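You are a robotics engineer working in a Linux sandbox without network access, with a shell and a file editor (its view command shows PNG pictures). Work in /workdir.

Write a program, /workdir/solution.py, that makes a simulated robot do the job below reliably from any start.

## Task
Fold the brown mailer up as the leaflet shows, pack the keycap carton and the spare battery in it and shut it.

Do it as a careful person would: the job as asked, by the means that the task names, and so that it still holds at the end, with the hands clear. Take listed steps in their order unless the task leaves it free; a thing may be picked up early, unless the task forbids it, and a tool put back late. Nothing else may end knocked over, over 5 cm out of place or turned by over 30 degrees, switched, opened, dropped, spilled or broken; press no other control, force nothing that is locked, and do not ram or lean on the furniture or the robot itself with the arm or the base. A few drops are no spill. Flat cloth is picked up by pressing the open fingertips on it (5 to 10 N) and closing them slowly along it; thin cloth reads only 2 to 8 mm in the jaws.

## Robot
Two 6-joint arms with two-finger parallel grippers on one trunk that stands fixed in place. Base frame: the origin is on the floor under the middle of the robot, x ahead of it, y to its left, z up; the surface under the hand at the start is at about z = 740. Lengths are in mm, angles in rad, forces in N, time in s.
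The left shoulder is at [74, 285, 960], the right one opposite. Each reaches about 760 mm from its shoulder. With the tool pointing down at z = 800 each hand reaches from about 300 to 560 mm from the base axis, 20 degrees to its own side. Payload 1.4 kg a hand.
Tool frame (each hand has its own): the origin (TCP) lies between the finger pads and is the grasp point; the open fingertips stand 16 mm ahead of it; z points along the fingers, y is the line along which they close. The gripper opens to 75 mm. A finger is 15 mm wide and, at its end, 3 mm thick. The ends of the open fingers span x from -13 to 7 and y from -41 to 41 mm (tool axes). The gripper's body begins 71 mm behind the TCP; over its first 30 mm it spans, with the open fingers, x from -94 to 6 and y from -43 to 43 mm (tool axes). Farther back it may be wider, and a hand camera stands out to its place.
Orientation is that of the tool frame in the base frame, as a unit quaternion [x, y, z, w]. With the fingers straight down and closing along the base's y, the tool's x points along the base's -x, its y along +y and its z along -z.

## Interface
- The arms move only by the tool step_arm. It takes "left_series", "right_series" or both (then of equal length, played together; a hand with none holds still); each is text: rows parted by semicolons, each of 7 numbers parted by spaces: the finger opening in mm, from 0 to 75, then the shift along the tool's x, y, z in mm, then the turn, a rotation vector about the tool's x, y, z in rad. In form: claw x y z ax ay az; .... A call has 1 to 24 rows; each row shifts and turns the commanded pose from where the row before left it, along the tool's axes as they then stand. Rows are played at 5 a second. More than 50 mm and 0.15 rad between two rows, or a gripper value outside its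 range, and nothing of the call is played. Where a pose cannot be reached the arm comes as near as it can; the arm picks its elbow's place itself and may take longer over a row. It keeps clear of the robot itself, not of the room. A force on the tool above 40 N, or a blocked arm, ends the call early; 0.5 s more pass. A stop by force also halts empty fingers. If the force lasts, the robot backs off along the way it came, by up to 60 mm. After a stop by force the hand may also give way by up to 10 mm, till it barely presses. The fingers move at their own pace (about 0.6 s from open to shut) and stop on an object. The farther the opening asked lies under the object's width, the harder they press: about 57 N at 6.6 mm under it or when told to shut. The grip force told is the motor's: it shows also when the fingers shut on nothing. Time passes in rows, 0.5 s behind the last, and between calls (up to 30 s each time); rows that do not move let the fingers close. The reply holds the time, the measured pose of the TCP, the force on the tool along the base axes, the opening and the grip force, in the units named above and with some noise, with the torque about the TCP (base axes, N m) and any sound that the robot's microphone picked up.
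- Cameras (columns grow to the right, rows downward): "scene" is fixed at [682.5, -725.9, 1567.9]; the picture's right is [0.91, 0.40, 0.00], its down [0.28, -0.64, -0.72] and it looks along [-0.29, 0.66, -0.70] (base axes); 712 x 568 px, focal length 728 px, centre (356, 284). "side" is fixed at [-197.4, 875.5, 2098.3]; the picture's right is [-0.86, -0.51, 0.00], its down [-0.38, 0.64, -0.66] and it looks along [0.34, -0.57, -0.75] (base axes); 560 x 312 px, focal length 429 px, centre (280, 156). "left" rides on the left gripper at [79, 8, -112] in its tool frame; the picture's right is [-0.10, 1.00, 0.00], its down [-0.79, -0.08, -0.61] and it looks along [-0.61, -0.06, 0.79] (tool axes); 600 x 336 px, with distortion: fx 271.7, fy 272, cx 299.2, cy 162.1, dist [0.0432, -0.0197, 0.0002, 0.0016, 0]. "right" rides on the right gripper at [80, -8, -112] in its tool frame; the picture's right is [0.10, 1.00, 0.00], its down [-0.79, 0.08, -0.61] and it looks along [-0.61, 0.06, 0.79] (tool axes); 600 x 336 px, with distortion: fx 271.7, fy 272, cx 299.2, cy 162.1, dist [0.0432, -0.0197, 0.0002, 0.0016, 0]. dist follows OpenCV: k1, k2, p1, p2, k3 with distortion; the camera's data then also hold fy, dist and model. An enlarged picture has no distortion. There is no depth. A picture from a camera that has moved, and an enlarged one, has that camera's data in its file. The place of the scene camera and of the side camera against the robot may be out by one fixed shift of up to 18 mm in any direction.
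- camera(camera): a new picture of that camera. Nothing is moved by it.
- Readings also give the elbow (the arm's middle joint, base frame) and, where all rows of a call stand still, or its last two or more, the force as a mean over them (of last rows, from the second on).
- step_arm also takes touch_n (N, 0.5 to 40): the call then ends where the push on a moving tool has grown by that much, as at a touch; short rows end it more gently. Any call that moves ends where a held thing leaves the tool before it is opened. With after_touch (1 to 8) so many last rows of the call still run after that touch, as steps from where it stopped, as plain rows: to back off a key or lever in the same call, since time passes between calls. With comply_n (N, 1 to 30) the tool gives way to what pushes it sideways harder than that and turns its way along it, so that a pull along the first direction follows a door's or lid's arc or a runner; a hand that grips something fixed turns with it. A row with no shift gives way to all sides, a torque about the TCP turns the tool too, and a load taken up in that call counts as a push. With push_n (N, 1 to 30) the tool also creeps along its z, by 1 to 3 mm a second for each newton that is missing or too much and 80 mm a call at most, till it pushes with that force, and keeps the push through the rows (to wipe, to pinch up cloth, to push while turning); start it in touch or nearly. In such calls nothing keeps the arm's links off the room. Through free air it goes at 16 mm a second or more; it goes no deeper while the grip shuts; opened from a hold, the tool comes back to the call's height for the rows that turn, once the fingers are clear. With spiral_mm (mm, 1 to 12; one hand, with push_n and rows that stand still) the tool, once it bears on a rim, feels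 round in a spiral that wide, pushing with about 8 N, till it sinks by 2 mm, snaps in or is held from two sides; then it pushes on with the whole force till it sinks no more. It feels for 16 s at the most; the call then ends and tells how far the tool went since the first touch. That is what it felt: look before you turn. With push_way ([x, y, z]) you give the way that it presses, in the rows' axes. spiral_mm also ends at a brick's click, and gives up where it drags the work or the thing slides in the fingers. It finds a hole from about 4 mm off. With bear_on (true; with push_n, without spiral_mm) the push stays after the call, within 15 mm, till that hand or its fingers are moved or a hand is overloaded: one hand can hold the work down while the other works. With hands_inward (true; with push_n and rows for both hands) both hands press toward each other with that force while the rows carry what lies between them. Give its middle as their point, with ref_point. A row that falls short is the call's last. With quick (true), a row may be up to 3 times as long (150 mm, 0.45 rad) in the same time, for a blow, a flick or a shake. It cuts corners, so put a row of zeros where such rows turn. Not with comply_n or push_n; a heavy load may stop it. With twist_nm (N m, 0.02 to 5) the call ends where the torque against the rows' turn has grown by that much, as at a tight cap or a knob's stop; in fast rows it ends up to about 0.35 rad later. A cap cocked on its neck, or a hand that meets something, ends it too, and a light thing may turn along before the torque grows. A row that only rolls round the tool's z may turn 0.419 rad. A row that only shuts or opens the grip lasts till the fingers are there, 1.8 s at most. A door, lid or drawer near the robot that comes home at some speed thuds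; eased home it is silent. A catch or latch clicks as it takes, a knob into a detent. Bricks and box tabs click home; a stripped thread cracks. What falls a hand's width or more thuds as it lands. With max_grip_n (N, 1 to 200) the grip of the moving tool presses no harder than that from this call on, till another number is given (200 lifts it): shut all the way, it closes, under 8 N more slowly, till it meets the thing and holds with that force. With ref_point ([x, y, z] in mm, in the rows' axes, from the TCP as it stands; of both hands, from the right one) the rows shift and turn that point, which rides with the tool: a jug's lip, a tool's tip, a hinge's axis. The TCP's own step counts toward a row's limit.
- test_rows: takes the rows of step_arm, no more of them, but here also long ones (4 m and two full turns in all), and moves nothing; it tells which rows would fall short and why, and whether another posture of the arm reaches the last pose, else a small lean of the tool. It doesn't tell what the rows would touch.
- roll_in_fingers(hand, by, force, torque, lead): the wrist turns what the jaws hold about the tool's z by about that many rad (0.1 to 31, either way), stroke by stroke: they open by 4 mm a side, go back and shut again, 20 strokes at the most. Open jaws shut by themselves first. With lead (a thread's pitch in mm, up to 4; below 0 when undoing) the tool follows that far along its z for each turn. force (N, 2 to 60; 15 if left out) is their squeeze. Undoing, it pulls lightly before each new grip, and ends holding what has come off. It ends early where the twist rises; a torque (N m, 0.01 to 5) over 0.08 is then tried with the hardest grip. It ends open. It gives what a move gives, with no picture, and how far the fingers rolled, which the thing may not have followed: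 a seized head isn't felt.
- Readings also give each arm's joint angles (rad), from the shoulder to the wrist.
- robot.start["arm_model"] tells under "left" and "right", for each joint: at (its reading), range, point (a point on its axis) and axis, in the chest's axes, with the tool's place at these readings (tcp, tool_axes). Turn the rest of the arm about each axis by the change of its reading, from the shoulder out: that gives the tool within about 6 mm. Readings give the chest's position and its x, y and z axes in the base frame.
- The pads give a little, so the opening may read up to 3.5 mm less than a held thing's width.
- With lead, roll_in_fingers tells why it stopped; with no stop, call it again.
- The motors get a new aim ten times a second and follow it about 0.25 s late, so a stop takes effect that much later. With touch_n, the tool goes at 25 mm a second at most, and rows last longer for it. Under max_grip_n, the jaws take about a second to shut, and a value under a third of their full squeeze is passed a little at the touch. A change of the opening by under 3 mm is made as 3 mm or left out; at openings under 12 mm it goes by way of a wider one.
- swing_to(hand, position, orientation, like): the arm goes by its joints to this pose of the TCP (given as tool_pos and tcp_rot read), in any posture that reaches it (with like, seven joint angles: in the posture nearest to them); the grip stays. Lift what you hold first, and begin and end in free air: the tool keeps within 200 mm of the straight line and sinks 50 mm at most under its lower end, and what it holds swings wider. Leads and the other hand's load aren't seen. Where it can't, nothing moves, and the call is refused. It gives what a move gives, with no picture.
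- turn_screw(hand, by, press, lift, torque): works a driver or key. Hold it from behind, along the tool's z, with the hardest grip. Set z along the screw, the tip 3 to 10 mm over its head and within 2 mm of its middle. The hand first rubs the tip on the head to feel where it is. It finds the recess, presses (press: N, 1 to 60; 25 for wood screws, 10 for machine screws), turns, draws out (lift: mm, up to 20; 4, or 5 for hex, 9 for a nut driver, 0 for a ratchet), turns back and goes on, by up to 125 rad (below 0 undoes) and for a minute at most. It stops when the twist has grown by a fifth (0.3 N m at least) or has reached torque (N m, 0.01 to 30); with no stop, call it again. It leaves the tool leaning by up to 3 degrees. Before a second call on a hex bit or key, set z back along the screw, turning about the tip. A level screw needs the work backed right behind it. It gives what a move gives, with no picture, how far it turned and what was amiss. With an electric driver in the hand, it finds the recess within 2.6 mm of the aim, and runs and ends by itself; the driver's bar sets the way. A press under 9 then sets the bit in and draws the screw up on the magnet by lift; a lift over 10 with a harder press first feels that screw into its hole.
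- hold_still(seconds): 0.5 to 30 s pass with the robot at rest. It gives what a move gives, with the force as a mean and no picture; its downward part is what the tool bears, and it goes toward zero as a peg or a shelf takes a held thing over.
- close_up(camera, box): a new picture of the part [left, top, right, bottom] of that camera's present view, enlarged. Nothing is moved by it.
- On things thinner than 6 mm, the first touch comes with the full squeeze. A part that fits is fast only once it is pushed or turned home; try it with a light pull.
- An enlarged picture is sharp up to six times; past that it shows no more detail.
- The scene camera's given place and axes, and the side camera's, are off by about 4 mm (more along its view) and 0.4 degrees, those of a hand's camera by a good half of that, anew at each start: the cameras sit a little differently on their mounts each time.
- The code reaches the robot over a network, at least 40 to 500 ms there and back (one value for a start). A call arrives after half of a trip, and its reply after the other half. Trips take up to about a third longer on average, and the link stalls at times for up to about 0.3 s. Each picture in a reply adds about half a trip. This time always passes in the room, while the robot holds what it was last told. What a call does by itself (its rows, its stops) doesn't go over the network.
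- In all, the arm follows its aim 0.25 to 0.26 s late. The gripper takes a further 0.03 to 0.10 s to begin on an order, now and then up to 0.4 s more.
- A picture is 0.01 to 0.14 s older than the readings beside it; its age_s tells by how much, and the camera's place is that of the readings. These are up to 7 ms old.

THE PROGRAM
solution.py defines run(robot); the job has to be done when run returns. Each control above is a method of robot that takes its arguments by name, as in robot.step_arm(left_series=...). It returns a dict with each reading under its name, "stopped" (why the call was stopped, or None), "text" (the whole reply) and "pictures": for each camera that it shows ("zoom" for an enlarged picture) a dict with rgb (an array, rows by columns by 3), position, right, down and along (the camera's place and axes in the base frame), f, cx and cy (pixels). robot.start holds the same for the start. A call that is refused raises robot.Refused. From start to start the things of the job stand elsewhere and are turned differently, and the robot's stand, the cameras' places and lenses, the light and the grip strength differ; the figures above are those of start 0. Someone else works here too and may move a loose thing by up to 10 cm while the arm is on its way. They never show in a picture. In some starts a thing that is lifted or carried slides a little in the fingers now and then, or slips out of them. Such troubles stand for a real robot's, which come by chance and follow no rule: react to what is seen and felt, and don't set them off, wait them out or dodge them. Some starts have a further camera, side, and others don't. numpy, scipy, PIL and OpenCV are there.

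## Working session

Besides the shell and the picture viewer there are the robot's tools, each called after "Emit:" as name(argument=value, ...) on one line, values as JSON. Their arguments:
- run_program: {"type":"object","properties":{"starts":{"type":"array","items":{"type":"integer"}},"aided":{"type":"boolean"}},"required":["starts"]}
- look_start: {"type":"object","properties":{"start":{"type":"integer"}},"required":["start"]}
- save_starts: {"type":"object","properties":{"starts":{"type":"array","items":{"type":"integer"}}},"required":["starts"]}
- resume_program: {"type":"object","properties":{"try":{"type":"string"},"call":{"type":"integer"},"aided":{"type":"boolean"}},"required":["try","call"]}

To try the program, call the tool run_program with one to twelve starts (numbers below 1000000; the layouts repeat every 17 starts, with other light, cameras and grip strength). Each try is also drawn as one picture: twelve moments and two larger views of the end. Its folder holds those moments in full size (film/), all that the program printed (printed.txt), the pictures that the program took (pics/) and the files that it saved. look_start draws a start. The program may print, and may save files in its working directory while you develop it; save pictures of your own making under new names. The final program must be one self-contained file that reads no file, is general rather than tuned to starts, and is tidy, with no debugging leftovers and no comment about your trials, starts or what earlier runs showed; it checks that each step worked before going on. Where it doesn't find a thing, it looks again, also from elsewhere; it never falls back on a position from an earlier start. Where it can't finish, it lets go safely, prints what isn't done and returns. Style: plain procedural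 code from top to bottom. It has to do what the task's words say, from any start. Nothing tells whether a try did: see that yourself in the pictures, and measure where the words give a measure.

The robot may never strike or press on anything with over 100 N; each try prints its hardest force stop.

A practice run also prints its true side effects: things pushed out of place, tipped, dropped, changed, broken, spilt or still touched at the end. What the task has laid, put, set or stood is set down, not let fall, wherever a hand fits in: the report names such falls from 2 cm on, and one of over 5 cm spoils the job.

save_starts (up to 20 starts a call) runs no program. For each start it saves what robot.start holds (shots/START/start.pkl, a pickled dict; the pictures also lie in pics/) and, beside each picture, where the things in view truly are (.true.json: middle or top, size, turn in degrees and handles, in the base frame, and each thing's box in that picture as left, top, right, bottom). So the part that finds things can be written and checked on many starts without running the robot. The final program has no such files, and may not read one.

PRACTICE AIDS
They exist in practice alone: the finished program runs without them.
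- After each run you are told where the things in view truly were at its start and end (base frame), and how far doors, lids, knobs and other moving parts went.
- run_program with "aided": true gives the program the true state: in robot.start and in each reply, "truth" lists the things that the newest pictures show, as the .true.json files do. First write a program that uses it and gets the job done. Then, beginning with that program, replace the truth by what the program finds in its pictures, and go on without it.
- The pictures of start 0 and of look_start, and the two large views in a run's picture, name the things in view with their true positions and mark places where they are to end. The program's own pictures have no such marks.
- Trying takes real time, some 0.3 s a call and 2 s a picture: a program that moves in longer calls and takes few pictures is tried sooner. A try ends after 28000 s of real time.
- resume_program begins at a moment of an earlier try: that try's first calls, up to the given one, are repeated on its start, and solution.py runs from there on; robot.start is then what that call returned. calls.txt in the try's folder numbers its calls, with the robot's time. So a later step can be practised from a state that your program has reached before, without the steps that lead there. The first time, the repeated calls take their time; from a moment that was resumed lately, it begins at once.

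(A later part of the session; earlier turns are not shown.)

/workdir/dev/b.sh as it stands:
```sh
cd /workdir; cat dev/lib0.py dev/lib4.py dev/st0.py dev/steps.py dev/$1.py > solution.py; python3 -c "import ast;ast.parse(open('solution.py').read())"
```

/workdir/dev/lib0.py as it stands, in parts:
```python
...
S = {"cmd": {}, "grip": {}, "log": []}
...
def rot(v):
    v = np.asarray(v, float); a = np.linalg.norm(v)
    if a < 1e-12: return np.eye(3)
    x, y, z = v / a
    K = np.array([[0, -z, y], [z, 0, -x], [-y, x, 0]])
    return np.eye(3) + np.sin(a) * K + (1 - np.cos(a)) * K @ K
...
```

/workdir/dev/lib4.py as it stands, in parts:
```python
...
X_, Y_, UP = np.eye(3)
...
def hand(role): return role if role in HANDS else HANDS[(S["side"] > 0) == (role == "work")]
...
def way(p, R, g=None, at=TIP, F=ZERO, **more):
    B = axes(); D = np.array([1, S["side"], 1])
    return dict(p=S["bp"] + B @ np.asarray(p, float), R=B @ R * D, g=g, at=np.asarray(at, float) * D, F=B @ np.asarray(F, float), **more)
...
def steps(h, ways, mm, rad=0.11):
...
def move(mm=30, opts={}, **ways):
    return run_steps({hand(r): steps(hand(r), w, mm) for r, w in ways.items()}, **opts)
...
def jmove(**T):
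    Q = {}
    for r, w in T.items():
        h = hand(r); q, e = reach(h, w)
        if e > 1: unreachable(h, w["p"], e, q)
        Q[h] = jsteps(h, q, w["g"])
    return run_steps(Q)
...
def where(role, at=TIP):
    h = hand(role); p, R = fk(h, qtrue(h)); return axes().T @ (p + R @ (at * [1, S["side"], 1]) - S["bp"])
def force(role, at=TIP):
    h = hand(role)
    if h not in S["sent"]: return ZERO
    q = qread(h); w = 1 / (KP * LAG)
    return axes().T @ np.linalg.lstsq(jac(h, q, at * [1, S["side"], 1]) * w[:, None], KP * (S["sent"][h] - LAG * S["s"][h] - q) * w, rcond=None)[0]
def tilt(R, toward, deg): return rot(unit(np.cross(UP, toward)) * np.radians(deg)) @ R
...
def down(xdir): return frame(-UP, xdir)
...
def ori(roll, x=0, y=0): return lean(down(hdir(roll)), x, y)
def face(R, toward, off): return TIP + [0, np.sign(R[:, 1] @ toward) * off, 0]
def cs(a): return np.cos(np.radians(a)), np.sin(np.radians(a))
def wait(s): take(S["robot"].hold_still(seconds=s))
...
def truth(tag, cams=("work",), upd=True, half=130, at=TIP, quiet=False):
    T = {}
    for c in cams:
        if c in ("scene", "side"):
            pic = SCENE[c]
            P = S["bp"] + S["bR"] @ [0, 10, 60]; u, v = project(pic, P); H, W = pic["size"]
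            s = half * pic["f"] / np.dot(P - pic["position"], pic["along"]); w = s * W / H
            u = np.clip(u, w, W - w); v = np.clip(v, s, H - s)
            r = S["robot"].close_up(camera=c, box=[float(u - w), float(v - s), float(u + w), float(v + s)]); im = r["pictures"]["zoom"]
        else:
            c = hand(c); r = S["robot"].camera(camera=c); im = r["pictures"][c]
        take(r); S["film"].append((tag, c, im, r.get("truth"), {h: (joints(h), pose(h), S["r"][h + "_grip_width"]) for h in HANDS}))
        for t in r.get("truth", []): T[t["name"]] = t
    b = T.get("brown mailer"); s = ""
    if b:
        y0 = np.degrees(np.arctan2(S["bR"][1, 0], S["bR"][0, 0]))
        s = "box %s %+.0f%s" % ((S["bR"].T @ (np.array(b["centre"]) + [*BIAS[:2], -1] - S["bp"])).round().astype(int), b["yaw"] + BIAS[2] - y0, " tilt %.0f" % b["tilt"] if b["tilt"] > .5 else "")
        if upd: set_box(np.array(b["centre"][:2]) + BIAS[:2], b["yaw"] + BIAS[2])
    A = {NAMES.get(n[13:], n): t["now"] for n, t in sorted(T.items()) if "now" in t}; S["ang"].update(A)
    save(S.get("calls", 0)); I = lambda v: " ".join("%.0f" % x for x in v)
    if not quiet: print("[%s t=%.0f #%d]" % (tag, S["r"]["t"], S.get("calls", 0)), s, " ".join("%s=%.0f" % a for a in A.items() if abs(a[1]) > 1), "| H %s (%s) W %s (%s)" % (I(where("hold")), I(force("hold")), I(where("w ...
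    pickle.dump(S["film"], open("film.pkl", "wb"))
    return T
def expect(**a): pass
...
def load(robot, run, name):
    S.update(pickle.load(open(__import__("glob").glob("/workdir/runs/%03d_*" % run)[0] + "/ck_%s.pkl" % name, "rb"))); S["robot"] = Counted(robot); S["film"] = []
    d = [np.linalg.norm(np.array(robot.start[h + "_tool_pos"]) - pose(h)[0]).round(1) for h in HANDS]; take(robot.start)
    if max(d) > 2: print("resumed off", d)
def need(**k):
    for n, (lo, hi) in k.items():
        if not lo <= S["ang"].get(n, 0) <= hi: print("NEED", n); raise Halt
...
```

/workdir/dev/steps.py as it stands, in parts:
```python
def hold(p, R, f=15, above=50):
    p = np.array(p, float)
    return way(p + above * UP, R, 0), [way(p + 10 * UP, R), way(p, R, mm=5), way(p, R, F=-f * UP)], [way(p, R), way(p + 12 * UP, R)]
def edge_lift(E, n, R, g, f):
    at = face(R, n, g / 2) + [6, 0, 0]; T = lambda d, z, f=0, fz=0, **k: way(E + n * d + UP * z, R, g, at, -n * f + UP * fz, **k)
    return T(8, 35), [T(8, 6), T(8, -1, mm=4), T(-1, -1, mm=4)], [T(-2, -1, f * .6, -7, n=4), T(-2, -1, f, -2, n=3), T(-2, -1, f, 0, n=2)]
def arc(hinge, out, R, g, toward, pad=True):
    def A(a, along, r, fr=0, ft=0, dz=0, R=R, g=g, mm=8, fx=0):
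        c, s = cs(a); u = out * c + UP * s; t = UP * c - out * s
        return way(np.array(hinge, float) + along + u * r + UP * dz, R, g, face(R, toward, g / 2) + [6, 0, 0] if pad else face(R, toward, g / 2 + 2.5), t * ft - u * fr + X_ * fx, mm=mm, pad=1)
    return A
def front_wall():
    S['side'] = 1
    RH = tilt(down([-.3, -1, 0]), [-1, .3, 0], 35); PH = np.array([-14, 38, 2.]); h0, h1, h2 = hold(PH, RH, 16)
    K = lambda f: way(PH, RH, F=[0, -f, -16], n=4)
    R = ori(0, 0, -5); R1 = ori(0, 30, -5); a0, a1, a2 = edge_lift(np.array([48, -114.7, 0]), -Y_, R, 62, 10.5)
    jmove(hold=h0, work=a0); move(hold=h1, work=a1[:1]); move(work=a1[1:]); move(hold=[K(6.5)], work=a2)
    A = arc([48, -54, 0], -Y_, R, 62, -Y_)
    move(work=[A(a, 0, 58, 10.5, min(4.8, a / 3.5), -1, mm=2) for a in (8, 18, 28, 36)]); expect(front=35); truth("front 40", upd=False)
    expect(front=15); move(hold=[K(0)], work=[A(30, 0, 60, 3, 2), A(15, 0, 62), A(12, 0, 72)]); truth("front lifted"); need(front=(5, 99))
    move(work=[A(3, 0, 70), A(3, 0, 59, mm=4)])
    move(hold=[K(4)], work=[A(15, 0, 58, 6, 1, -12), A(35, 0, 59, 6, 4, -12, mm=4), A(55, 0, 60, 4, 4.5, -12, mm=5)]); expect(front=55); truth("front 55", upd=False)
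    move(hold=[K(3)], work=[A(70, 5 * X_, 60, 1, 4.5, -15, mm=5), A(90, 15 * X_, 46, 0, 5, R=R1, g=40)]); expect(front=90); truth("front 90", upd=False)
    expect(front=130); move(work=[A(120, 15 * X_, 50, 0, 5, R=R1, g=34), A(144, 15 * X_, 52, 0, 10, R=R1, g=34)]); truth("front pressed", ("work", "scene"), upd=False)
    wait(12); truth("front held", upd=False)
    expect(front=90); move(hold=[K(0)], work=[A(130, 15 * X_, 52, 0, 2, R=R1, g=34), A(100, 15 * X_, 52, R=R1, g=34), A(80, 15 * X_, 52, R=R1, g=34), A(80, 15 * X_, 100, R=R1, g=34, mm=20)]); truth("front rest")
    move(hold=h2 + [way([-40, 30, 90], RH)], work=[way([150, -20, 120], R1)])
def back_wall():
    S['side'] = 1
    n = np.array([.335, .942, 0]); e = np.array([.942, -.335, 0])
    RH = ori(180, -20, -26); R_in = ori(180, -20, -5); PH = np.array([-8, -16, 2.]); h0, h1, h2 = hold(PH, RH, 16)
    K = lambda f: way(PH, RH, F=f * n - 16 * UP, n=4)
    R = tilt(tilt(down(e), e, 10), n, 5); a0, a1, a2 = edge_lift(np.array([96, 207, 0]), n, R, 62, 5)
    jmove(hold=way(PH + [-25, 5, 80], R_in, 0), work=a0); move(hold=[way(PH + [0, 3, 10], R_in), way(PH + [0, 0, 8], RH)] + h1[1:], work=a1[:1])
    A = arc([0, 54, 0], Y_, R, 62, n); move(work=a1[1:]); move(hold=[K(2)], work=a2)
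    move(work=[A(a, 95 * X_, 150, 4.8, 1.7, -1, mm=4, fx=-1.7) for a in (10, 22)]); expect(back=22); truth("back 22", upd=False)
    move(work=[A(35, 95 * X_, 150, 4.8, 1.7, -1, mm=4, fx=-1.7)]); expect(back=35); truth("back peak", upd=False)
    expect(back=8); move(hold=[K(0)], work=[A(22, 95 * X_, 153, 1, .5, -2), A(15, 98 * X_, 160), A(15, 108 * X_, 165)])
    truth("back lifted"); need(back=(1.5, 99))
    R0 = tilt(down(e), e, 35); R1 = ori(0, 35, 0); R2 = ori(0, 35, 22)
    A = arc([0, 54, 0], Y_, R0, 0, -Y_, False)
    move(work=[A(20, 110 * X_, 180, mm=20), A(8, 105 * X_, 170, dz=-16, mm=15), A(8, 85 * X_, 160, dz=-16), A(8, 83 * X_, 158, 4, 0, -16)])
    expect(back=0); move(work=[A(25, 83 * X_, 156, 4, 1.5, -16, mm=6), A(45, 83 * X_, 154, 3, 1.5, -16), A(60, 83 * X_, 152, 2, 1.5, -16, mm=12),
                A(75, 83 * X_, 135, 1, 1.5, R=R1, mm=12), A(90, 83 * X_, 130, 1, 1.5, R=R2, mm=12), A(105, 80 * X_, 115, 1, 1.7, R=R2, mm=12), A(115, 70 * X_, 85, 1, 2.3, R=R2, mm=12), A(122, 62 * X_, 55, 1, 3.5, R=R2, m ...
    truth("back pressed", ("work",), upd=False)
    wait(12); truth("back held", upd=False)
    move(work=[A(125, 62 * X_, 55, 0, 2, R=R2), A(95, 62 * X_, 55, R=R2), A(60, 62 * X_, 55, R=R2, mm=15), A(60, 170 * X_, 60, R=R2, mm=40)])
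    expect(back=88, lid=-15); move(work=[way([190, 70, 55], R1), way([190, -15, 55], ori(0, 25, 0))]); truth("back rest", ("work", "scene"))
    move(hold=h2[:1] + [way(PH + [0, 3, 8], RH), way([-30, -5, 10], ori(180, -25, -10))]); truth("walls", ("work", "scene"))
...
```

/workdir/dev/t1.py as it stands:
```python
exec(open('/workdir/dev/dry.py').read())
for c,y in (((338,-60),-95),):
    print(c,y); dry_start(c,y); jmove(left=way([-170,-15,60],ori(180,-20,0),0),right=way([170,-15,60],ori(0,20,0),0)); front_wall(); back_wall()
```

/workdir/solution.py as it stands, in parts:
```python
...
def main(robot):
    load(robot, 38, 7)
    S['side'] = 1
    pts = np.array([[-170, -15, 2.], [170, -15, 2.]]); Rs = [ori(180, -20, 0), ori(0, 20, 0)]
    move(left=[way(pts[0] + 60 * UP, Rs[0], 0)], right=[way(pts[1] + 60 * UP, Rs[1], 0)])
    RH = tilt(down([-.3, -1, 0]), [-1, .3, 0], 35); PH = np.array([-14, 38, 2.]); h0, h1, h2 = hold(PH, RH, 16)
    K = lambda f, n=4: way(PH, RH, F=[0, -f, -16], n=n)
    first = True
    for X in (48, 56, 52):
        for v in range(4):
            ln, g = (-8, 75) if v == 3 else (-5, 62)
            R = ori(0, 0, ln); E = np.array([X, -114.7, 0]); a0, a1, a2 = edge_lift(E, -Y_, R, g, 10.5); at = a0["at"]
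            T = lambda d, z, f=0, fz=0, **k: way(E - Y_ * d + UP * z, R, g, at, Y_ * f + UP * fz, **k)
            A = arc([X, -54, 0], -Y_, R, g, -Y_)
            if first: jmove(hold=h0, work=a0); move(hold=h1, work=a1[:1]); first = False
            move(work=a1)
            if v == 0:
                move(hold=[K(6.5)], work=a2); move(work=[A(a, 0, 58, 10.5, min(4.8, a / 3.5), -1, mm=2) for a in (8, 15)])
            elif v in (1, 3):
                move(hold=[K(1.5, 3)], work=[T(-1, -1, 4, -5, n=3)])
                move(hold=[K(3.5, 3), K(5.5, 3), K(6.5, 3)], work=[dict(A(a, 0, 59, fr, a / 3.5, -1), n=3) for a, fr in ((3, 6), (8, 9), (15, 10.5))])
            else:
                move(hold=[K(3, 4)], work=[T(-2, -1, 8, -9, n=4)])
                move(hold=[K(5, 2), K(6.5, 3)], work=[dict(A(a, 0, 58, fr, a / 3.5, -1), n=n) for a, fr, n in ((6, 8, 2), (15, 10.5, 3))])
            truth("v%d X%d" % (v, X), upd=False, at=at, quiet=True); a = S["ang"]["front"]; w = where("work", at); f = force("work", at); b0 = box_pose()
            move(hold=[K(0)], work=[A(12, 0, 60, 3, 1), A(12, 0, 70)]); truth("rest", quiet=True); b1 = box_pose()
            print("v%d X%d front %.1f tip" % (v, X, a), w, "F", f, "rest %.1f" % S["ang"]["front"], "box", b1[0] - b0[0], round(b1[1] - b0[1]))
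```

```bash
cd /workdir; python3 - <<'E'
s=open('dev/steps.py').read()
a=s.index("    R = ori(0, 0, -5); R1"); b=s.index("    expect(front=15); move(hold=[K(0)]")
s=s[:a]+'''    R = ori(0, 0, -7); R1 = ori(0, 30, -5); E = np.array([48, -114.7, 0]); a0, a1, a2 = edge_lift(E, -Y_, R, 72, 10.5)
    jmove(hold=h0, work=a0); move(hold=h1, work=a1[:1]); move(work=a1[1:])
    A = arc([48, -54, 0], -Y_, R, 72, -Y_)
    move(hold=[K(1.5, 3), K(3.5, 3), K(5.5, 3), K(6.5, 3)], work=[way(E + [0, 1, -1], R, 72, a0["at"], [0, 4, -5], n=3)] + [dict(A(a, 0, 59, fr, min(4.8, a / 3.5), -1), n=n) for a, fr, n in ((3, 6, 3), (8, 9, 3), (18, 10.5, 4), (28, 10.5, 4), (36, 10.5, 4))]); expect(front=35); truth("front 40", upd=False)
'''+s[b:]
s=s.replace("K = lambda f: way(PH, RH, F=[0, -f, -16], n=4)","K = lambda f, n=4: way(PH, RH, F=[0, -f, -16], n=n)")
open('dev/steps.py','w').write(s)
E
python3 dev/t1.py | head -14
cat > dev/e19.py <<'E'
def main(robot):
    load(robot, 38, 7)
    pts = np.array([[-170, -15, 2.], [170, -15, 2.]]); Rs = [ori(180, -20, 0), ori(0, 20, 0)]
    move(left=[way(pts[0] + 60 * UP, Rs[0], 0)], right=[way(pts[1] + 60 * UP, Rs[1], 0)])
    front_wall(); back_wall()
E
sh dev/b.sh e19
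```

```text
(338, -60) -95
  line 3 rows 14       
  line 17 rows 11      x177 
  line 17 rows 8  gap44@0 CMD44@0 dq10.1/11.6l  x177 
  line 17 rows 5      x177 
  line 19 rows 21   CMD19@20 dq10.3/15.2r  x191 
[front 40]
  line 20 rows 7   CMD28@0 dq10.1/11.6l  x176 
[front lifted]
  line 21 rows 5      x176 
  line 22 rows 13  gap42@12 CMD26@12 dq9.6/12.0l  x198 
[front 55]
  line 23 rows 9  gap34@2 CMD25@2    
[front 90]
```

Emit:
resume_program(try="038_start0", call=7, aided=true)

```text
start 0: the program ran to its end; ended at 31 s after 11 calls; force stops 0; side effects: spares box is still touched; picture: runs/042_start0/film.png
truly, at the start (base frame, mm): brown mailer middle [357.0, -96.0, 741.0], turned -88.0 degrees; keycap carton middle [335.0, -398.0, 748.0], turned -5.0 degrees; brown mailer inside top [361.0, -96.0, 743.0], turned -88.0 degrees; spare battery middle [322.0, 237.0, 749.0], turned -27.0 degrees; brown mailer left front ear middle [271.0, 10.0, 741.0], turned to -0.0 degrees (shut 90.0, open 0.0); brown mailer left outer wall middle [354.0, 23.0, 741.0], turned to -0.0 degrees (shut 90.0, open 0.0); brown mailer left wall top middle [353.0, 56.0, 741.0], turned to 0.0 degrees (shut 90.0, open 0.0); brown mailer left inner wall middle [352.0, 90.0, 741.0], turned to 0.0 degrees (shut 90.0, open 0.0); brown mailer front wall middle [273.0, -99.0, 741.0], turned to 0.0 degrees (shut 90.0, open 0.0); brown mailer left back ear middle [437.0, 15.0, 741.0], turned to 0.0 degrees (shut 90.0, open 0.0); brown mailer back wall middle [442.0, -94.0, 741.0], turned to -0.0 degrees (shut 90.0, open 0.0); brown mailer right front ear middle [277.0, -207.0, 741.0], turned to -0.0 degrees (shut 90.0, open 0.0); brown mailer left lid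 wing middle [522.0, 8.0, 741.0], turned to 0.0 degrees (shut 90.0, open 0.0); brown mailer right outer wall middle [360.0, -215.0, 741.0], turned to -0.0 degrees (shut 90.0, open 0.0); brown mailer lid middle [524.0, -92.0, 741.0], turned to -0.0 degrees (shut 90.0, open 0.0); brown mailer right back ear middle [443.0, -203.0, 741.0], turned to 0.0 degrees (shut 90.0, open 0.0)
truly, at the end (base frame, mm): brown mailer middle [343.0, -66.0, 741.0], turned -91.0 degrees; keycap carton middle [335.0, -398.0, 748.0], turned -5.0 degrees; brown mailer inside top [347.0, -66.0, 743.0], turned -91.0 degrees; spare battery middle [322.0, 237.0, 749.0], turned -27.0 degrees; brown mailer front wall middle [259.0, -64.0, 744.0], turned to 4.1 degrees (shut 90.0, open 0.0); brown mailer back wall middle [428.0, -67.0, 742.0], turned to 0.1 degrees (shut 90.0, open 0.0); brown mailer right front ear middle [258.0, -173.0, 744.0], turned to 0.0 degrees (shut 90.0, open 0.0); brown mailer left back ear middle [429.0, 41.0, 742.0], turned to 0.1 degrees (shut 90.0, open 0.0); brown mailer left outer wall middle [346.0, 53.0, 742.0], turned to 0.3 degrees (shut 90.0, open 0.0); brown mailer lid middle [511.0, -69.0, 742.0], turned to -0.1 degrees (shut 90.0, open 0.0); brown mailer right outer wall middle [341.0, -185.0, 742.0], turned to 0.4 degrees (shut 90.0, open 0.0); brown mailer left wall top middle [346.0, 87.0, 742.0], turned to -0.2 degrees (shut 90.0, open 0.0); brown mailer right back ear middle [424.0, -176.0, 742.0], turned to 0.1 degrees (shut 90.0, open 0.0); brown mailer left front ear middle [263.0, 45.0, 744.0], turned to 0.0 degrees (shut 90.0, open 0.0); brown mailer left lid wing middle [513.0, 30.0, 742.0], turned to 0.0 degrees (shut 90.0, open 0.0); brown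 mailer right wall top middle [340.0, -218.0, 742.0], turned to -0.1 degrees (shut 90.0, open 0.0)
truly, parts that move: brown mailer left front ear turns from 90 (shut) to 0 (open) degrees: -0 at the start, -0 to -0 on the way, 0 at the end; brown mailer left outer wall turns from 90 (shut) to 0 (open) degrees: -0 at the start, -0 to 0.3 on the way, 0.3 at the end; brown mailer left wall top turns from 90 (shut) to 0 (open) degrees: 0 at the start, -0.2 to 0 on the way, -0.2 at the end; brown mailer left inner wall turns from 90 (shut) to 0 (open) degrees: 0 at the start, 0 to 0.2 on the way, 0.2 at the end; brown mailer front wall turns from 90 (shut) to 0 (open) degrees: 0 at the start, 0 to 4.1 on the way, 4.1 at the end; brown mailer left back ear turns from 90 (shut) to 0 (open) degrees: 0 at the start, 0 to 0.1 on the way, 0.1 at the end; brown mailer back wall turns from 90 (shut) to 0 (open) degrees: -0 at the start, -0 to 0.1 on the way, 0.1 at the end; brown mailer right front ear turns from 90 (shut) to 0 (open) degrees: -0 at the start, -0 to -0 on the way, 0 at the end
[front 40 t=28 #13] box [3 3 0] +3 front=4 | H -15 34 -0 (-0 -7 -15) W 19 -7 57 (0.0 1.8 -0.2)
[front lifted t=30 #15] box [3 3 0] +3 front=4 | H -16 39 1 (-0 -1 -16) W 34 -95 19 (0.3 0.1 -0.6)
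NEED front
[halt t=30 #18] box [0 0 0] +0 front=4 | H -16 39 1 (-0 -1 -16) W 34 -95 19 (0.3 0.1 -0.6)
```

```bash
cd /workdir; python3 - <<'E'
s=open('dev/steps.py').read()
a=s.index("    move(hold=[K(1.5, 3), K(3.5, 3)"); b=s.index("    move(hold=[K(3)], work=[A(70")
s=s[:a]+'''    touch = way(E + [0, 1, -1], R, 72, a0["at"], [0, 4, -5], n=3); L = lambda rows: [dict(A(a, 0, 58.5, fr, min(4.6, a / 3.2), dz), n=n) for a, fr, dz, n in rows]
    move(hold=[K(1.5, 3), K(4, 2), K(7, 3)], work=[touch] + L(((3, 7, -1, 2), (9, 10.5, -1, 2), (18, 11.5, -1, 2), (27, 11.5, -1, 2)))); expect(front=24); truth("front 25", upd=False)
    expect(front=6); move(hold=[K(0)], work=[A(20, 0, 60, 3, 2), A(10, 0, 62), A(10, 0, 72)]); truth("front lifted")
    a0, a1, a2 = edge_lift(E, -Y_, R, 72, 10.5); touch = way(E + [0, 1, -1], R, 72, a0["at"], [0, 4, -5], n=3)
    move(work=a1[1:])
    move(hold=[K(1.5, 3), K(4, 3), K(5.5, 3), K(5.5, 3), K(4, 3)], work=[touch] + L(((8, 8, -4, 3), (22, 9, -4, 3), (36, 6, -7, 3), (55, 4, -12, 4)))); expect(front=55); truth("front 55", upd=False); need(front=(35, 99))
'''+s[b:]
open('dev/steps.py','w').write(s)
E
python3 dev/t1.py | head -14; sh dev/b.sh e19
```

```text
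(338, -60) -95
  line 3 rows 14       
  line 17 rows 11      x177 
  line 17 rows 8  gap44@0 CMD44@0 dq10.1/11.6l  x177 
  line 17 rows 5      x177 
  line 20 rows 11   CMD19@10 dq11.1/16.4r  x191 
[front 25]
  line 21 rows 7   CMD29@0 dq10.1/11.6l  x175 
[front lifted]
  line 23 rows 7      x176 
  line 24 rows 16  gap41@15 CMD25@15 dq9.9/11.8l  x191 
[front 55]
  line 25 rows 8  gap31@2 CMD25@2    
[front 90]
```

Emit:
resume_program(try="038_start0", call=7, aided=true)

```text
start 0: the program ran to its end; ended at 26 s after 8 calls; force stops 1, the hardest at 40 N; side effects: spares box is still touched; picture: runs/043_start0/film.png
truly, at the start (base frame, mm): brown mailer middle [357.0, -96.0, 741.0], turned -88.0 degrees; keycap carton middle [335.0, -398.0, 748.0], turned -5.0 degrees; brown mailer inside top [361.0, -96.0, 743.0], turned -88.0 degrees; spare battery middle [322.0, 237.0, 749.0], turned -27.0 degrees; brown mailer left front ear middle [271.0, 10.0, 741.0], turned to -0.0 degrees (shut 90.0, open 0.0); brown mailer left outer wall middle [354.0, 23.0, 741.0], turned to -0.0 degrees (shut 90.0, open 0.0); brown mailer left wall top middle [353.0, 56.0, 741.0], turned to 0.0 degrees (shut 90.0, open 0.0); brown mailer left inner wall middle [352.0, 90.0, 741.0], turned to 0.0 degrees (shut 90.0, open 0.0); brown mailer front wall middle [273.0, -99.0, 741.0], turned to 0.0 degrees (shut 90.0, open 0.0); brown mailer left back ear middle [437.0, 15.0, 741.0], turned to 0.0 degrees (shut 90.0, open 0.0); brown mailer back wall middle [442.0, -94.0, 741.0], turned to -0.0 degrees (shut 90.0, open 0.0); brown mailer right front ear middle [277.0, -207.0, 741.0], turned to -0.0 degrees (shut 90.0, open 0.0); brown mailer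 left lid wing middle [522.0, 8.0, 741.0], turned to 0.0 degrees (shut 90.0, open 0.0); brown mailer right outer wall middle [360.0, -215.0, 741.0], turned to -0.0 degrees (shut 90.0, open 0.0); brown mailer lid middle [524.0, -92.0, 741.0], turned to -0.0 degrees (shut 90.0, open 0.0); brown mailer right back ear middle [443.0, -203.0, 741.0], turned to 0.0 degrees (shut 90.0, open 0.0)
truly, at the end (base frame, mm): brown mailer middle [343.0, -65.0, 741.0], turned -92.0 degrees; keycap carton middle [335.0, -398.0, 748.0], turned -5.0 degrees; brown mailer inside top [347.0, -65.0, 743.0], turned -92.0 degrees; spare battery middle [322.0, 237.0, 749.0], turned -27.0 degrees; brown mailer front wall middle [259.0, -63.0, 742.0], turned to 0.1 degrees (shut 90.0, open 0.0); brown mailer back wall middle [428.0, -68.0, 742.0], turned to 0.0 degrees (shut 90.0, open 0.0); brown mailer right front ear middle [257.0, -171.0, 742.0], turned to 0.0 degrees (shut 90.0, open 0.0); brown mailer left back ear middle [430.0, 41.0, 742.0], turned to 0.1 degrees (shut 90.0, open 0.0); brown mailer left outer wall middle [347.0, 54.0, 742.0], turned to 0.3 degrees (shut 90.0, open 0.0); brown mailer right outer wall middle [340.0, -184.0, 742.0], turned to 0.3 degrees (shut 90.0, open 0.0); brown mailer lid middle [511.0, -70.0, 742.0], turned to -0.1 degrees (shut 90.0, open 0.0); brown mailer left wall top middle [348.0, 88.0, 742.0], turned to -0.1 degrees (shut 90.0, open 0.0); brown mailer right back ear middle [423.0, -176.0, 742.0], turned to 0.4 degrees (shut 90.0, open 0.0); brown mailer right wall top middle [339.0, -218.0, 742.0], turned to -0.2 degrees (shut 90.0, open 0.0); brown mailer left front ear middle [263.0, 46.0, 742.0], turned to 0.0 degrees (shut 90.0, open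 0.0); brown mailer left lid wing middle [514.0, 29.0, 742.0], turned to 0.0 degrees (shut 90.0, open 0.0)
truly, parts that move: brown mailer left front ear turns from 90 (shut) to 0 (open) degrees: -0 at the start, -0 to -0 on the way, 0 at the end; brown mailer left outer wall turns from 90 (shut) to 0 (open) degrees: -0 at the start, -0 to 0.3 on the way, 0.3 at the end; brown mailer left wall top turns from 90 (shut) to 0 (open) degrees: 0 at the start, -0.2 to 0 on the way, -0.1 at the end; brown mailer left inner wall turns from 90 (shut) to 0 (open) degrees: 0 at the start, 0 to 0.2 on the way, 0.2 at the end; brown mailer front wall turns from 90 (shut) to 0 (open) degrees: 0 at the start, 0 to 0.1 on the way, 0.1 at the end; brown mailer left back ear turns from 90 (shut) to 0 (open) degrees: 0 at the start, 0 to 0.1 on the way, 0.1 at the end; brown mailer back wall turns from 90 (shut) to 0 (open) degrees: -0 at the start, -0 to 0.1 on the way, 0 at the end; brown mailer right front ear turns from 90 (shut) to 0 (open) degrees: -0 at the start, -0 to -0 on the way, 0 at the end
STOP stopped in row 9 (left hand): the force on the tool passed its limit at 40 N (the readings are from after the stop); the commanded pose is now the measured one []
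[halt t=25 #15] box [2 3 0] +2  | H -11 32 5 (-1 -8 -16) W 40 -82 14 (0.3 10.9 9.3)
```

```bash
cd /workdir; python3 - <<'E'
s=open('dev/steps.py').read()
a=s.index("def front_wall():"); b=s.index("def back_wall():")
s=s[:a]+'''def pad(n, back, rock, yaw):
    """the hand over an edge with outward normal n: leaning outward by back, then along the edge toward the camera's side by rock"""
    e = np.cross(UP, n) * np.sign(np.cross(UP, n) @ [1, -1, 0]); s = np.sign(np.cross(e, -n)[2])
    return rot(s * UP * np.radians(yaw)) @ tilt(tilt(down(e), e, rock), n, back)
def front_wall(test=0):
    S['side'] = 1
    RH = tilt(down([-.3, -1, 0]), [-1, .3, 0], 35); PH = np.array([-14, 38, 2.]); h0, h1, h2 = hold(PH, RH, 16)
    K = lambda f, n=4: way(PH, RH, F=[0, -f, -16], n=n)
    def P(a, fr, ft, rock, yaw, deep=None, r=60., dz=0, g=62, X=42, fz=0, **k):
        R = pad(-Y_, 7, rock, yaw); c, s = cs(a); u = UP * s - Y_ * c; t = UP * c + Y_ * s
        at = face(R, -Y_, g / 2) + ([-6, 0, 0] if deep is None else [6.5, 0, -deep])
        return way([X + 13 * (deep is not None), -54, dz] + u * r, R, g, at, t * ft - u * fr + UP * fz, pad=1, **k)
    jmove(hold=h0, work=P(0, 0, 0, 0, -6, r=70, dz=35)); move(hold=h1, work=[P(0, 0, 0, 0, -6, r=70, dz=6)])
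    move(work=[P(0, 0, 0, 0, -6, r=70, dz=-1, mm=4), P(0, 0, 0, 0, -6, dz=-1, mm=4)])
    move(hold=[K(1.5, 3), K(3.5, 3)], work=[P(0, 4, 0, 0, -6, dz=-1, fz=-5, n=3), P(3, 6.5, 1, 0, -6, n=3), P(8, 7.5, 2.4, 0, -6, n=3)]); expect(front=8); truth("front 8", upd=False)
    move(work=[P(8, 7.5, 2.4, 24, -6, n=5)]); truth("rocked", upd=False)
    move(work=[P(8, 7.5, 2.4, 24, 5, 5, n=3)]); truth("yawed", upd=False)
    move(work=[P(16, 8, 4.4, 24, 5, 5, n=3), P(30, 7, 4.6, 24, 5, 5, n=4)]); expect(front=30); truth("front 30", upd=False)
    move(work=[P(55, 4, 4.6, 26, 0, 8, n=5)]); expect(front=55); truth("front 55", upd=False); need(front=(35, 99))
    R1 = ori(0, 30, -5); A = arc([48, -54, 0], -Y_, R1, 40, -Y_)
    move(hold=[K(3)], work=[P(70, 1, 4.5, 28, 0, 14, g=55, mm=5), A(90, 15 * X_, 46, 0, 5, R=R1, g=40)]); expect(front=90); truth("front 90", upd=False)
    expect(front=130); move(work=[A(120, 15 * X_, 50, 0, 5, R=R1, g=34), A(144, 15 * X_, 52, 0, 10, R=R1, g=34)]); truth("front pressed", upd=False)
    wait(12); truth("front held", upd=False)
    expect(front=90); move(hold=[K(0)], work=[A(130, 15 * X_, 52, 0, 2, R=R1, g=34), A(100, 15 * X_, 52, R=R1, g=34), A(80, 15 * X_, 52, R=R1, g=34), A(80, 15 * X_, 100, R=R1, g=34, mm=20)]); truth("front rest")
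    move(hold=h2 + [way([-40, 30, 90], RH)], work=[way([150, -20, 120], R1)])
'''+s[b:]
open('dev/steps.py','w').write(s)
s=open('dev/lib4.py').read()
s=s.replace('''"| H %s (%s) W %s (%s)" % (I(where("hold")), I(force("hold")),''','''"| H %s (%s |%.0f|) W %s (%s)" % (I(where("hold")), I(force("hold")), np.linalg.norm(S["r"][hand("hold") + "_contact_force"]),''')
open('dev/lib4.py','w').write(s)
E
python3 dev/t1.py | head -24; sh dev/b.sh e19
```

```text
(338, -60) -95
  line 3 rows 14       
  line 24 rows 11      x175 
  line 24 rows 8    dq10.1/11.6l  x175 
  line 25 rows 5      x175 
  line 26 rows 9    dq9.9/11.8l  x190 
[front 8]
  line 27 rows 5       
[rocked]
  line 28 rows 3       
[yawed]
  line 29 rows 7       
[front 30]
  line 30 rows 5       
[front 55]
  line 32 rows 6       
[front 90]
  line 33 rows 7       r:front 9@6
[front pressed]
[front held]
  line 35 rows 13    dq10.1/11.6l   
[front rest]
  line 36 rows 8       
  line 43 rows 12       
```

Emit:
resume_program(try="038_start0", call=7, aided=true)

```text
start 0: the program ran to its end; ended at 33 s after 17 calls; force stops 0; side effects: spares box is still touched; picture: runs/044_start0/film.png
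truly, at the start (base frame, mm): brown mailer middle [357.0, -96.0, 741.0], turned -88.0 degrees; keycap carton middle [335.0, -398.0, 748.0], turned -5.0 degrees; brown mailer inside top [361.0, -96.0, 743.0], turned -88.0 degrees; spare battery middle [322.0, 237.0, 749.0], turned -27.0 degrees; brown mailer left front ear middle [271.0, 10.0, 741.0], turned to -0.0 degrees (shut 90.0, open 0.0); brown mailer left outer wall middle [354.0, 23.0, 741.0], turned to -0.0 degrees (shut 90.0, open 0.0); brown mailer left wall top middle [353.0, 56.0, 741.0], turned to 0.0 degrees (shut 90.0, open 0.0); brown mailer left inner wall middle [352.0, 90.0, 741.0], turned to 0.0 degrees (shut 90.0, open 0.0); brown mailer front wall middle [273.0, -99.0, 741.0], turned to 0.0 degrees (shut 90.0, open 0.0); brown mailer left back ear middle [437.0, 15.0, 741.0], turned to 0.0 degrees (shut 90.0, open 0.0); brown mailer back wall middle [442.0, -94.0, 741.0], turned to -0.0 degrees (shut 90.0, open 0.0); brown mailer right front ear middle [277.0, -207.0, 741.0], turned to -0.0 degrees (shut 90.0, open 0.0); brown mailer left lid wing middle [522.0, 8.0, 741.0], turned to 0.0 degrees (shut 90.0, open 0.0); brown mailer right outer wall middle [360.0, -215.0, 741.0], turned to -0.0 degrees (shut 90.0, open 0.0); brown mailer lid middle [524.0, -92.0, 741.0], turned to -0.0 degrees (shut 90.0, open 0.0); brown mailer right back ear middle [443.0, -203.0, 741.0], turned to 0.0 degrees (shut 90.0, open 0.0)
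truly, at the end (base frame, mm): brown mailer middle [340.0, -64.0, 741.0], turned -93.0 degrees; keycap carton middle [335.0, -398.0, 748.0], turned -5.0 degrees; brown mailer inside top [344.0, -64.0, 743.0], turned -93.0 degrees; spare battery middle [322.0, 237.0, 749.0], turned -27.0 degrees; brown mailer back wall middle [425.0, -68.0, 742.0], turned to 0.2 degrees (shut 90.0, open 0.0); brown mailer left back ear middle [429.0, 40.0, 742.0], turned to 0.0 degrees (shut 90.0, open 0.0); brown mailer left outer wall middle [347.0, 55.0, 742.0], turned to 0.2 degrees (shut 90.0, open 0.0); brown mailer front wall middle [256.0, -59.0, 742.0], turned to 0.8 degrees (shut 90.0, open 0.0); brown mailer right outer wall middle [333.0, -182.0, 742.0], turned to 0.1 degrees (shut 90.0, open 0.0); brown mailer right front ear middle [251.0, -167.0, 742.0], turned to 0.0 degrees (shut 90.0, open 0.0); brown mailer lid middle [507.0, -73.0, 742.0], turned to -0.0 degrees (shut 90.0, open 0.0); brown mailer left wall top middle [349.0, 89.0, 742.0], turned to -0.2 degrees (shut 90.0, open 0.0); brown mailer right wall top middle [331.0, -216.0, 742.0], turned to -0.1 degrees (shut 90.0, open 0.0); brown mailer right back ear middle [417.0, -177.0, 742.0], turned to 0.1 degrees (shut 90.0, open 0.0); brown mailer left lid wing middle [513.0, 26.0, 742.0], turned to 0.0 degrees (shut 90.0, open 0.0); brown mailer left front ear middle [263.0, 50.0, 742.0], turned to 0.0 degrees (shut 90.0, open 0.0)
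truly, parts that move: brown mailer left front ear turns from 90 (shut) to 0 (open) degrees: -0 at the start, -0 to -0 on the way, 0 at the end; brown mailer left outer wall turns from 90 (shut) to 0 (open) degrees: -0 at the start, -0 to 0.2 on the way, 0.2 at the end; brown mailer left wall top turns from 90 (shut) to 0 (open) degrees: 0 at the start, -0.2 to 0 on the way, -0.2 at the end; brown mailer left inner wall turns from 90 (shut) to 0 (open) degrees: 0 at the start, 0 to 0.2 on the way, 0.2 at the end; brown mailer front wall turns from 90 (shut) to 0 (open) degrees: 0 at the start, 0 to 6.4 on the way, 0.8 at the end; brown mailer left back ear turns from 90 (shut) to 0 (open) degrees: 0 at the start, 0 to 0 on the way, 0 at the end; brown mailer back wall turns from 90 (shut) to 0 (open) degrees: -0 at the start, -0 to 0.2 on the way, 0.2 at the end; brown mailer right front ear turns from 90 (shut) to 0 (open) degrees: -0 at the start, -0 to -0 on the way, 0 at the end
[front 8 t=25 #13] box [1 0 1] +1 front=6 | H -16 35 0 (-0 -4 -14 |17|) W 54 -80 12 (-0.8 6.9 1.2)
[rocked t=27 #15] box [1 0 0] +1  | H -15 35 0 (-0 -4 -15 |19|) W 27 -30 39 (-0.8 2.1 -3.6)
[yawed t=28 #17] box [1 0 0] +1  | H -15 35 0 (-0 -4 -15 |19|) W 22 -27 35 (0.2 -0.2 0.6)
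[front 30 t=31 #19] box [1 0 0] +1  | H -15 35 0 (-0 -4 -15 |18|) W 23 -18 59 (0.0 0.0 -0.2)
[front 55 t=32 #21] box [1 0 0] +1  | H -15 35 0 (-0 -4 -15 |18|) W 33 -16 66 (0.2 -0.2 0.2)
NEED front
[halt t=32 #24] box [1 0 0] +1  | H -16 35 0 (-0 -4 -15 |18|) W 32 -16 66 (0.2 -0.2 0.2)
```

```bash
cd /workdir; python3 - <<'E'
s=open('dev/steps.py').read()
a=s.index("    def P(a, fr, ft, rock"); b=s.index("    R1 = ori(0, 30, -5); A = arc")
s=s[:a]+'''    def P(a, fr, ft, rock, yaw, deep=0, r=60., dz=0, g=62, X=55, fz=0, **k):
        R = pad(-Y_, 7, rock, yaw); c, s = cs(a); u = UP * s - Y_ * c; t = UP * c + Y_ * s
        return way([X, -54, dz] + u * r, R, g, face(R, -Y_, g / 2) + [6.5, 0, -deep], t * ft - u * fr + UP * fz, pad=1, **k)
    jmove(hold=h0, work=P(0, 0, 0, 0, -9, r=70, dz=35)); move(hold=h1, work=[P(0, 0, 0, 0, -9, r=70, dz=6)])
    move(work=[P(0, 0, 0, 0, -9, r=70, dz=-1, mm=4), P(0, 0, 0, 0, -9, r=61, dz=-1, mm=4)])
    move(hold=[K(4)], work=[P(0, 8, 0, 0, -9, dz=-1, fz=-7, n=4)]); truth("touch", upd=False)
    move(work=[P(0, 8, 0, 24, -9, dz=-1, fz=-7, n=8)]); truth("rocked", upd=False)
    move(work=[P(0, 8, 0, 24, 4, dz=-1, fz=-7, n=5)]); truth("yawed", upd=False)
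    move(work=[P(6, 8, 1.8, 24, 4, 5, n=3), P(16, 8, 4.4, 24, 4, 5, n=3), P(30, 7, 4.6, 24, 4, 5, n=4)]); expect(front=30); truth("front 30", upd=False)
    move(work=[P(55, 4, 4.6, 26, 0, 8, n=5)]); expect(front=55); truth("front 55", upd=False); need(front=(35, 99))
'''+s[b:]
open('dev/steps.py','w').write(s)
E
python3 dev/t1.py | head -16; sh dev/b.sh e19
```

```text
(338, -60) -95
  line 3 rows 14       
  line 23 rows 11      x176 
  line 23 rows 8    dq10.1/11.6l  x176 
  line 24 rows 5      x176 
  line 25 rows 4    dq9.6/12.0l  x193 
[touch]
  line 26 rows 8      x186 
[rocked]
  line 27 rows 5      x187 
[yawed]
  line 28 rows 10      x195 
[front 30]
  line 29 rows 5       
[front 55]
  line 31 rows 6       
```

Emit:
resume_program(try="038_start0", call=7, aided=true)

```text
start 0: the program ran to its end; ended at 34 s after 17 calls; force stops 0; side effects: spares box is still touched; picture: runs/045_start0/film.png
truly, at the start (base frame, mm): brown mailer middle [357.0, -96.0, 741.0], turned -88.0 degrees; keycap carton middle [335.0, -398.0, 748.0], turned -5.0 degrees; brown mailer inside top [361.0, -96.0, 743.0], turned -88.0 degrees; spare battery middle [322.0, 237.0, 749.0], turned -27.0 degrees; brown mailer left front ear middle [271.0, 10.0, 741.0], turned to -0.0 degrees (shut 90.0, open 0.0); brown mailer left outer wall middle [354.0, 23.0, 741.0], turned to -0.0 degrees (shut 90.0, open 0.0); brown mailer left wall top middle [353.0, 56.0, 741.0], turned to 0.0 degrees (shut 90.0, open 0.0); brown mailer left inner wall middle [352.0, 90.0, 741.0], turned to 0.0 degrees (shut 90.0, open 0.0); brown mailer front wall middle [273.0, -99.0, 741.0], turned to 0.0 degrees (shut 90.0, open 0.0); brown mailer left back ear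 middle [437.0, 15.0, 741.0], turned to 0.0 degrees (shut 90.0, open 0.0); brown mailer back wall middle [442.0, -94.0, 741.0], turned to -0.0 degrees (shut 90.0, open 0.0); brown mailer right front ear middle [277.0, -207.0, 741.0], turned to -0.0 degrees (shut 90.0, open 0.0); brown mailer left lid wing middle [522.0, 8.0, 741.0], turned to 0.0 degrees (shut 90.0, open 0.0); brown mailer right outer wall middle [360.0, -215.0, 741.0], turned to -0.0 degrees (shut 90.0, open 0.0); brown mailer lid middle [524.0, -92.0, 741.0], turned to -0.0 degrees (shut 90.0, open 0.0); brown mailer right back ear middle [443.0, -203.0, 741.0], turned to 0.0 degrees (shut 90.0, open 0.0)
truly, at the end (base frame, mm): brown mailer middle [342.0, -65.0, 741.0], turned -92.0 degrees; keycap carton middle [335.0, -398.0, 748.0], turned -5.0 degrees; brown mailer inside top [346.0, -65.0, 743.0], turned -92.0 degrees; spare battery middle [322.0, 237.0, 749.0], turned -27.0 degrees; brown mailer back wall middle [426.0, -68.0, 742.0], turned to 0.1 degrees (shut 90.0, open 0.0); brown mailer left back ear middle [429.0, 41.0, 742.0], turned to 0.0 degrees (shut 90.0, open 0.0); brown mailer left outer wall middle [346.0, 54.0, 742.0], turned to 0.0 degrees (shut 90.0, open 0.0); brown mailer front wall middle [258.0, -61.0, 742.0], turned to -0.0 degrees (shut 90.0, open 0.0); brown mailer right outer wall middle [337.0, -183.0, 742.0], turned to 0.4 degrees (shut 90.0, open 0.0); brown mailer right front ear middle [254.0, -170.0, 742.0], turned to 0.0 degrees (shut 90.0, open 0.0); brown mailer lid middle [509.0, -71.0, 742.0], turned to -0.1 degrees (shut 90.0, open 0.0); brown mailer left wall top middle [348.0, 88.0, 742.0], turned to -0.2 degrees (shut 90.0, open 0.0); brown mailer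 right wall top middle [336.0, -217.0, 742.0], turned to -0.1 degrees (shut 90.0, open 0.0); brown mailer right back ear middle [421.0, -176.0, 742.0], turned to 0.2 degrees (shut 90.0, open 0.0); brown mailer left lid wing middle [513.0, 28.0, 742.0], turned to 0.0 degrees (shut 90.0, open 0.0); brown mailer left front ear middle [263.0, 47.0, 742.0], turned to 0.0 degrees (shut 90.0, open 0.0)
truly, parts that move: brown mailer left front ear turns from 90 (shut) to 0 (open) degrees: -0 at the start, -0 to -0 on the way, 0 at the end; brown mailer left outer wall turns from 90 (shut) to 0 (open) degrees: -0 at the start, -0 to -0 on the way, 0 at the end; brown mailer left wall top turns from 90 (shut) to 0 (open) degrees: 0 at the start, -0.2 to 0 on the way, -0.2 at the end; brown mailer left inner wall turns from 90 (shut) to 0 (open) degrees: 0 at the start, 0 to 0.2 on the way, 0.2 at the end; brown mailer front wall turns from 90 (shut) to 0 (open) degrees: 0 at the start, 0 to 0 on the way, -0 at the end; brown mailer left back ear turns from 90 (shut) to 0 (open) degrees: 0 at the start, 0 to 0 on the way, 0 at the end; brown mailer back wall turns from 90 (shut) to 0 (open) degrees: -0 at the start, -0 to 0.1 on the way, 0.1 at the end; brown mailer right front ear turns from 90 (shut) to 0 (open) degrees: -0 at the start, -0 to -0 on the way, 0 at the end
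[touch t=24 #13] box [1 0 0] +0  | H -15 35 1 (-0 -4 -14 |18|) W 55 -87 4 (0.0 10.0 -9.4)
[rocked t=27 #15] box [1 0 0] +0  | H -15 35 1 (-0 -4 -14 |18|) W 53 -81 7 (-1.1 9.6 -10.5)
[yawed t=28 #17] box [1 0 0] +1  | H -15 35 1 (-0 -4 -14 |19|) W 45 -80 7 (-0.5 9.2 -9.5)
[front 30 t=31 #19] box [2 2 0] +2  | H -16 36 1 (-0 -4 -15 |19|) W 23 -21 58 (0.6 0.5 0.0)
[front 55 t=33 #21] box [2 2 0] +2  | H -16 36 1 (-0 -4 -14 |18|) W 34 -16 66 (0.1 0.2 -0.4)
NEED front
[halt t=33 #24] box [2 2 0] +2  | H -16 34 1 (-1 -4 -14 |18|) W 32 -20 66 (0.1 0.2 -0.4)
```

```bash
cd /workdir; python3 - <<'E'
import pickle,cv2,numpy as np
F=pickle.load(open('runs/045_start0/film.pkl','rb'))
ims=[cv2.resize(f[2]['rgb'][80:220,290:430,::-1],None,fx=3.5,fy=3.5,interpolation=cv2.INTER_CUBIC) for f in F[:3]]
ims=[np.clip(i.astype('f4')*1.7,0,255).astype('u1') for i in ims]
cv2.imwrite('pics/v.png',np.hstack(ims))
for f in F[:3]: print([(t['name'][13:],t['now']) for t in f[3] if 'front wall' in t['name']])
E
```

```text
[('front wall', 0.0)]
[('front wall', -0.0)]
[('front wall', 0.0)]
```

View /workdir/pics/v.png

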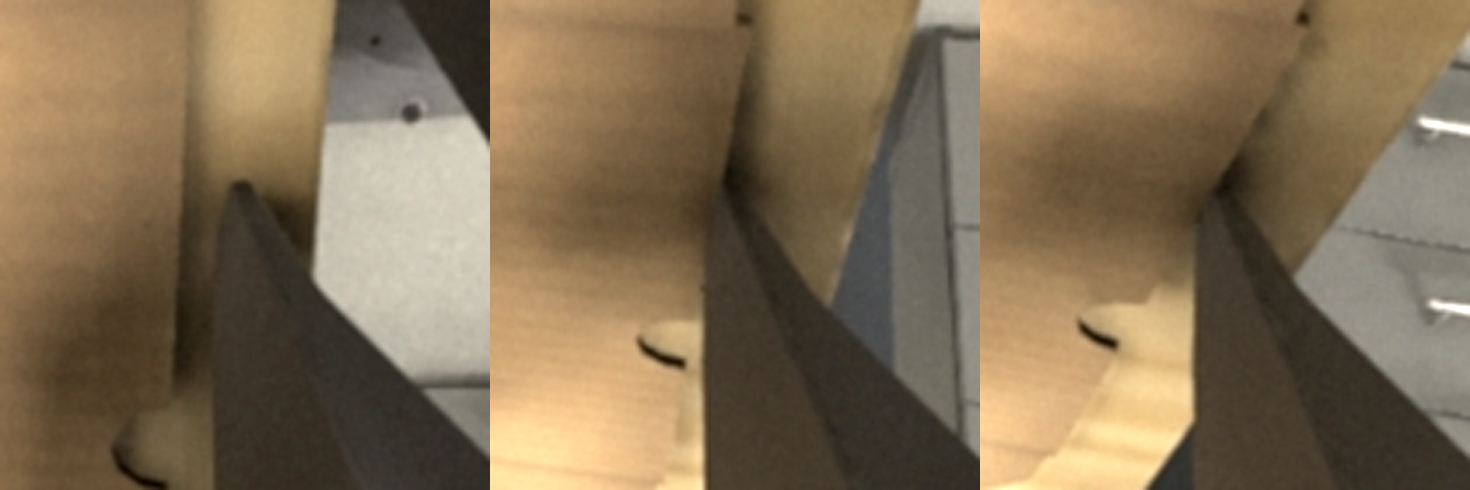

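```bash
cd /workdir; python3 - <<'E'
s=open('dev/steps.py').read()
a=s.index("    move(work=[P(0, 0, 0, 0, -9, r=70, dz=-1, mm=4), P"); b=s.index("    move(work=[P(55, 4, 4.6")
s=s[:a]+'''    w = P(0, 0, 0, 0, -9, r=68, dz=-3, mm=4); move(work=[w]); z = where("work", w["at"])[2] - .5; print("table", z)
    move(hold=[K(4, 6)], work=[P(0, 0, 0, 0, -9, r=66, dz=z, n=1), P(0, 3, 0, 0, -9, dz=z, fz=-1, n=3), P(0, 8, 0, 0, -9, dz=z, fz=-1.5, n=3)]); truth("touch", upd=False, at=w["at"])
    move(work=[P(0, 8, 0, 24, -9, dz=z, fz=-3, n=8)]); truth("rocked", upd=False, at=w["at"])
    move(work=[P(0, 8, 0, 24, 4, dz=z, fz=-2, n=5)]); truth("yawed", upd=False, at=w["at"])
    move(work=[P(6, 8, 1.8, 24, 4, 5, n=3), P(16, 8, 4.4, 24, 4, 5, n=3), P(30, 7, 4.6, 24, 4, 5, n=4)]); expect(front=30); truth("front 30", upd=False, at=w["at"])
'''+s[b:]
open('dev/steps.py','w').write(s)
E
python3 dev/t1.py | head -3; sh dev/b.sh e19
```

```text
(338, -60) -95
  line 3 rows 14       
  line 23 rows 11      x176 
```

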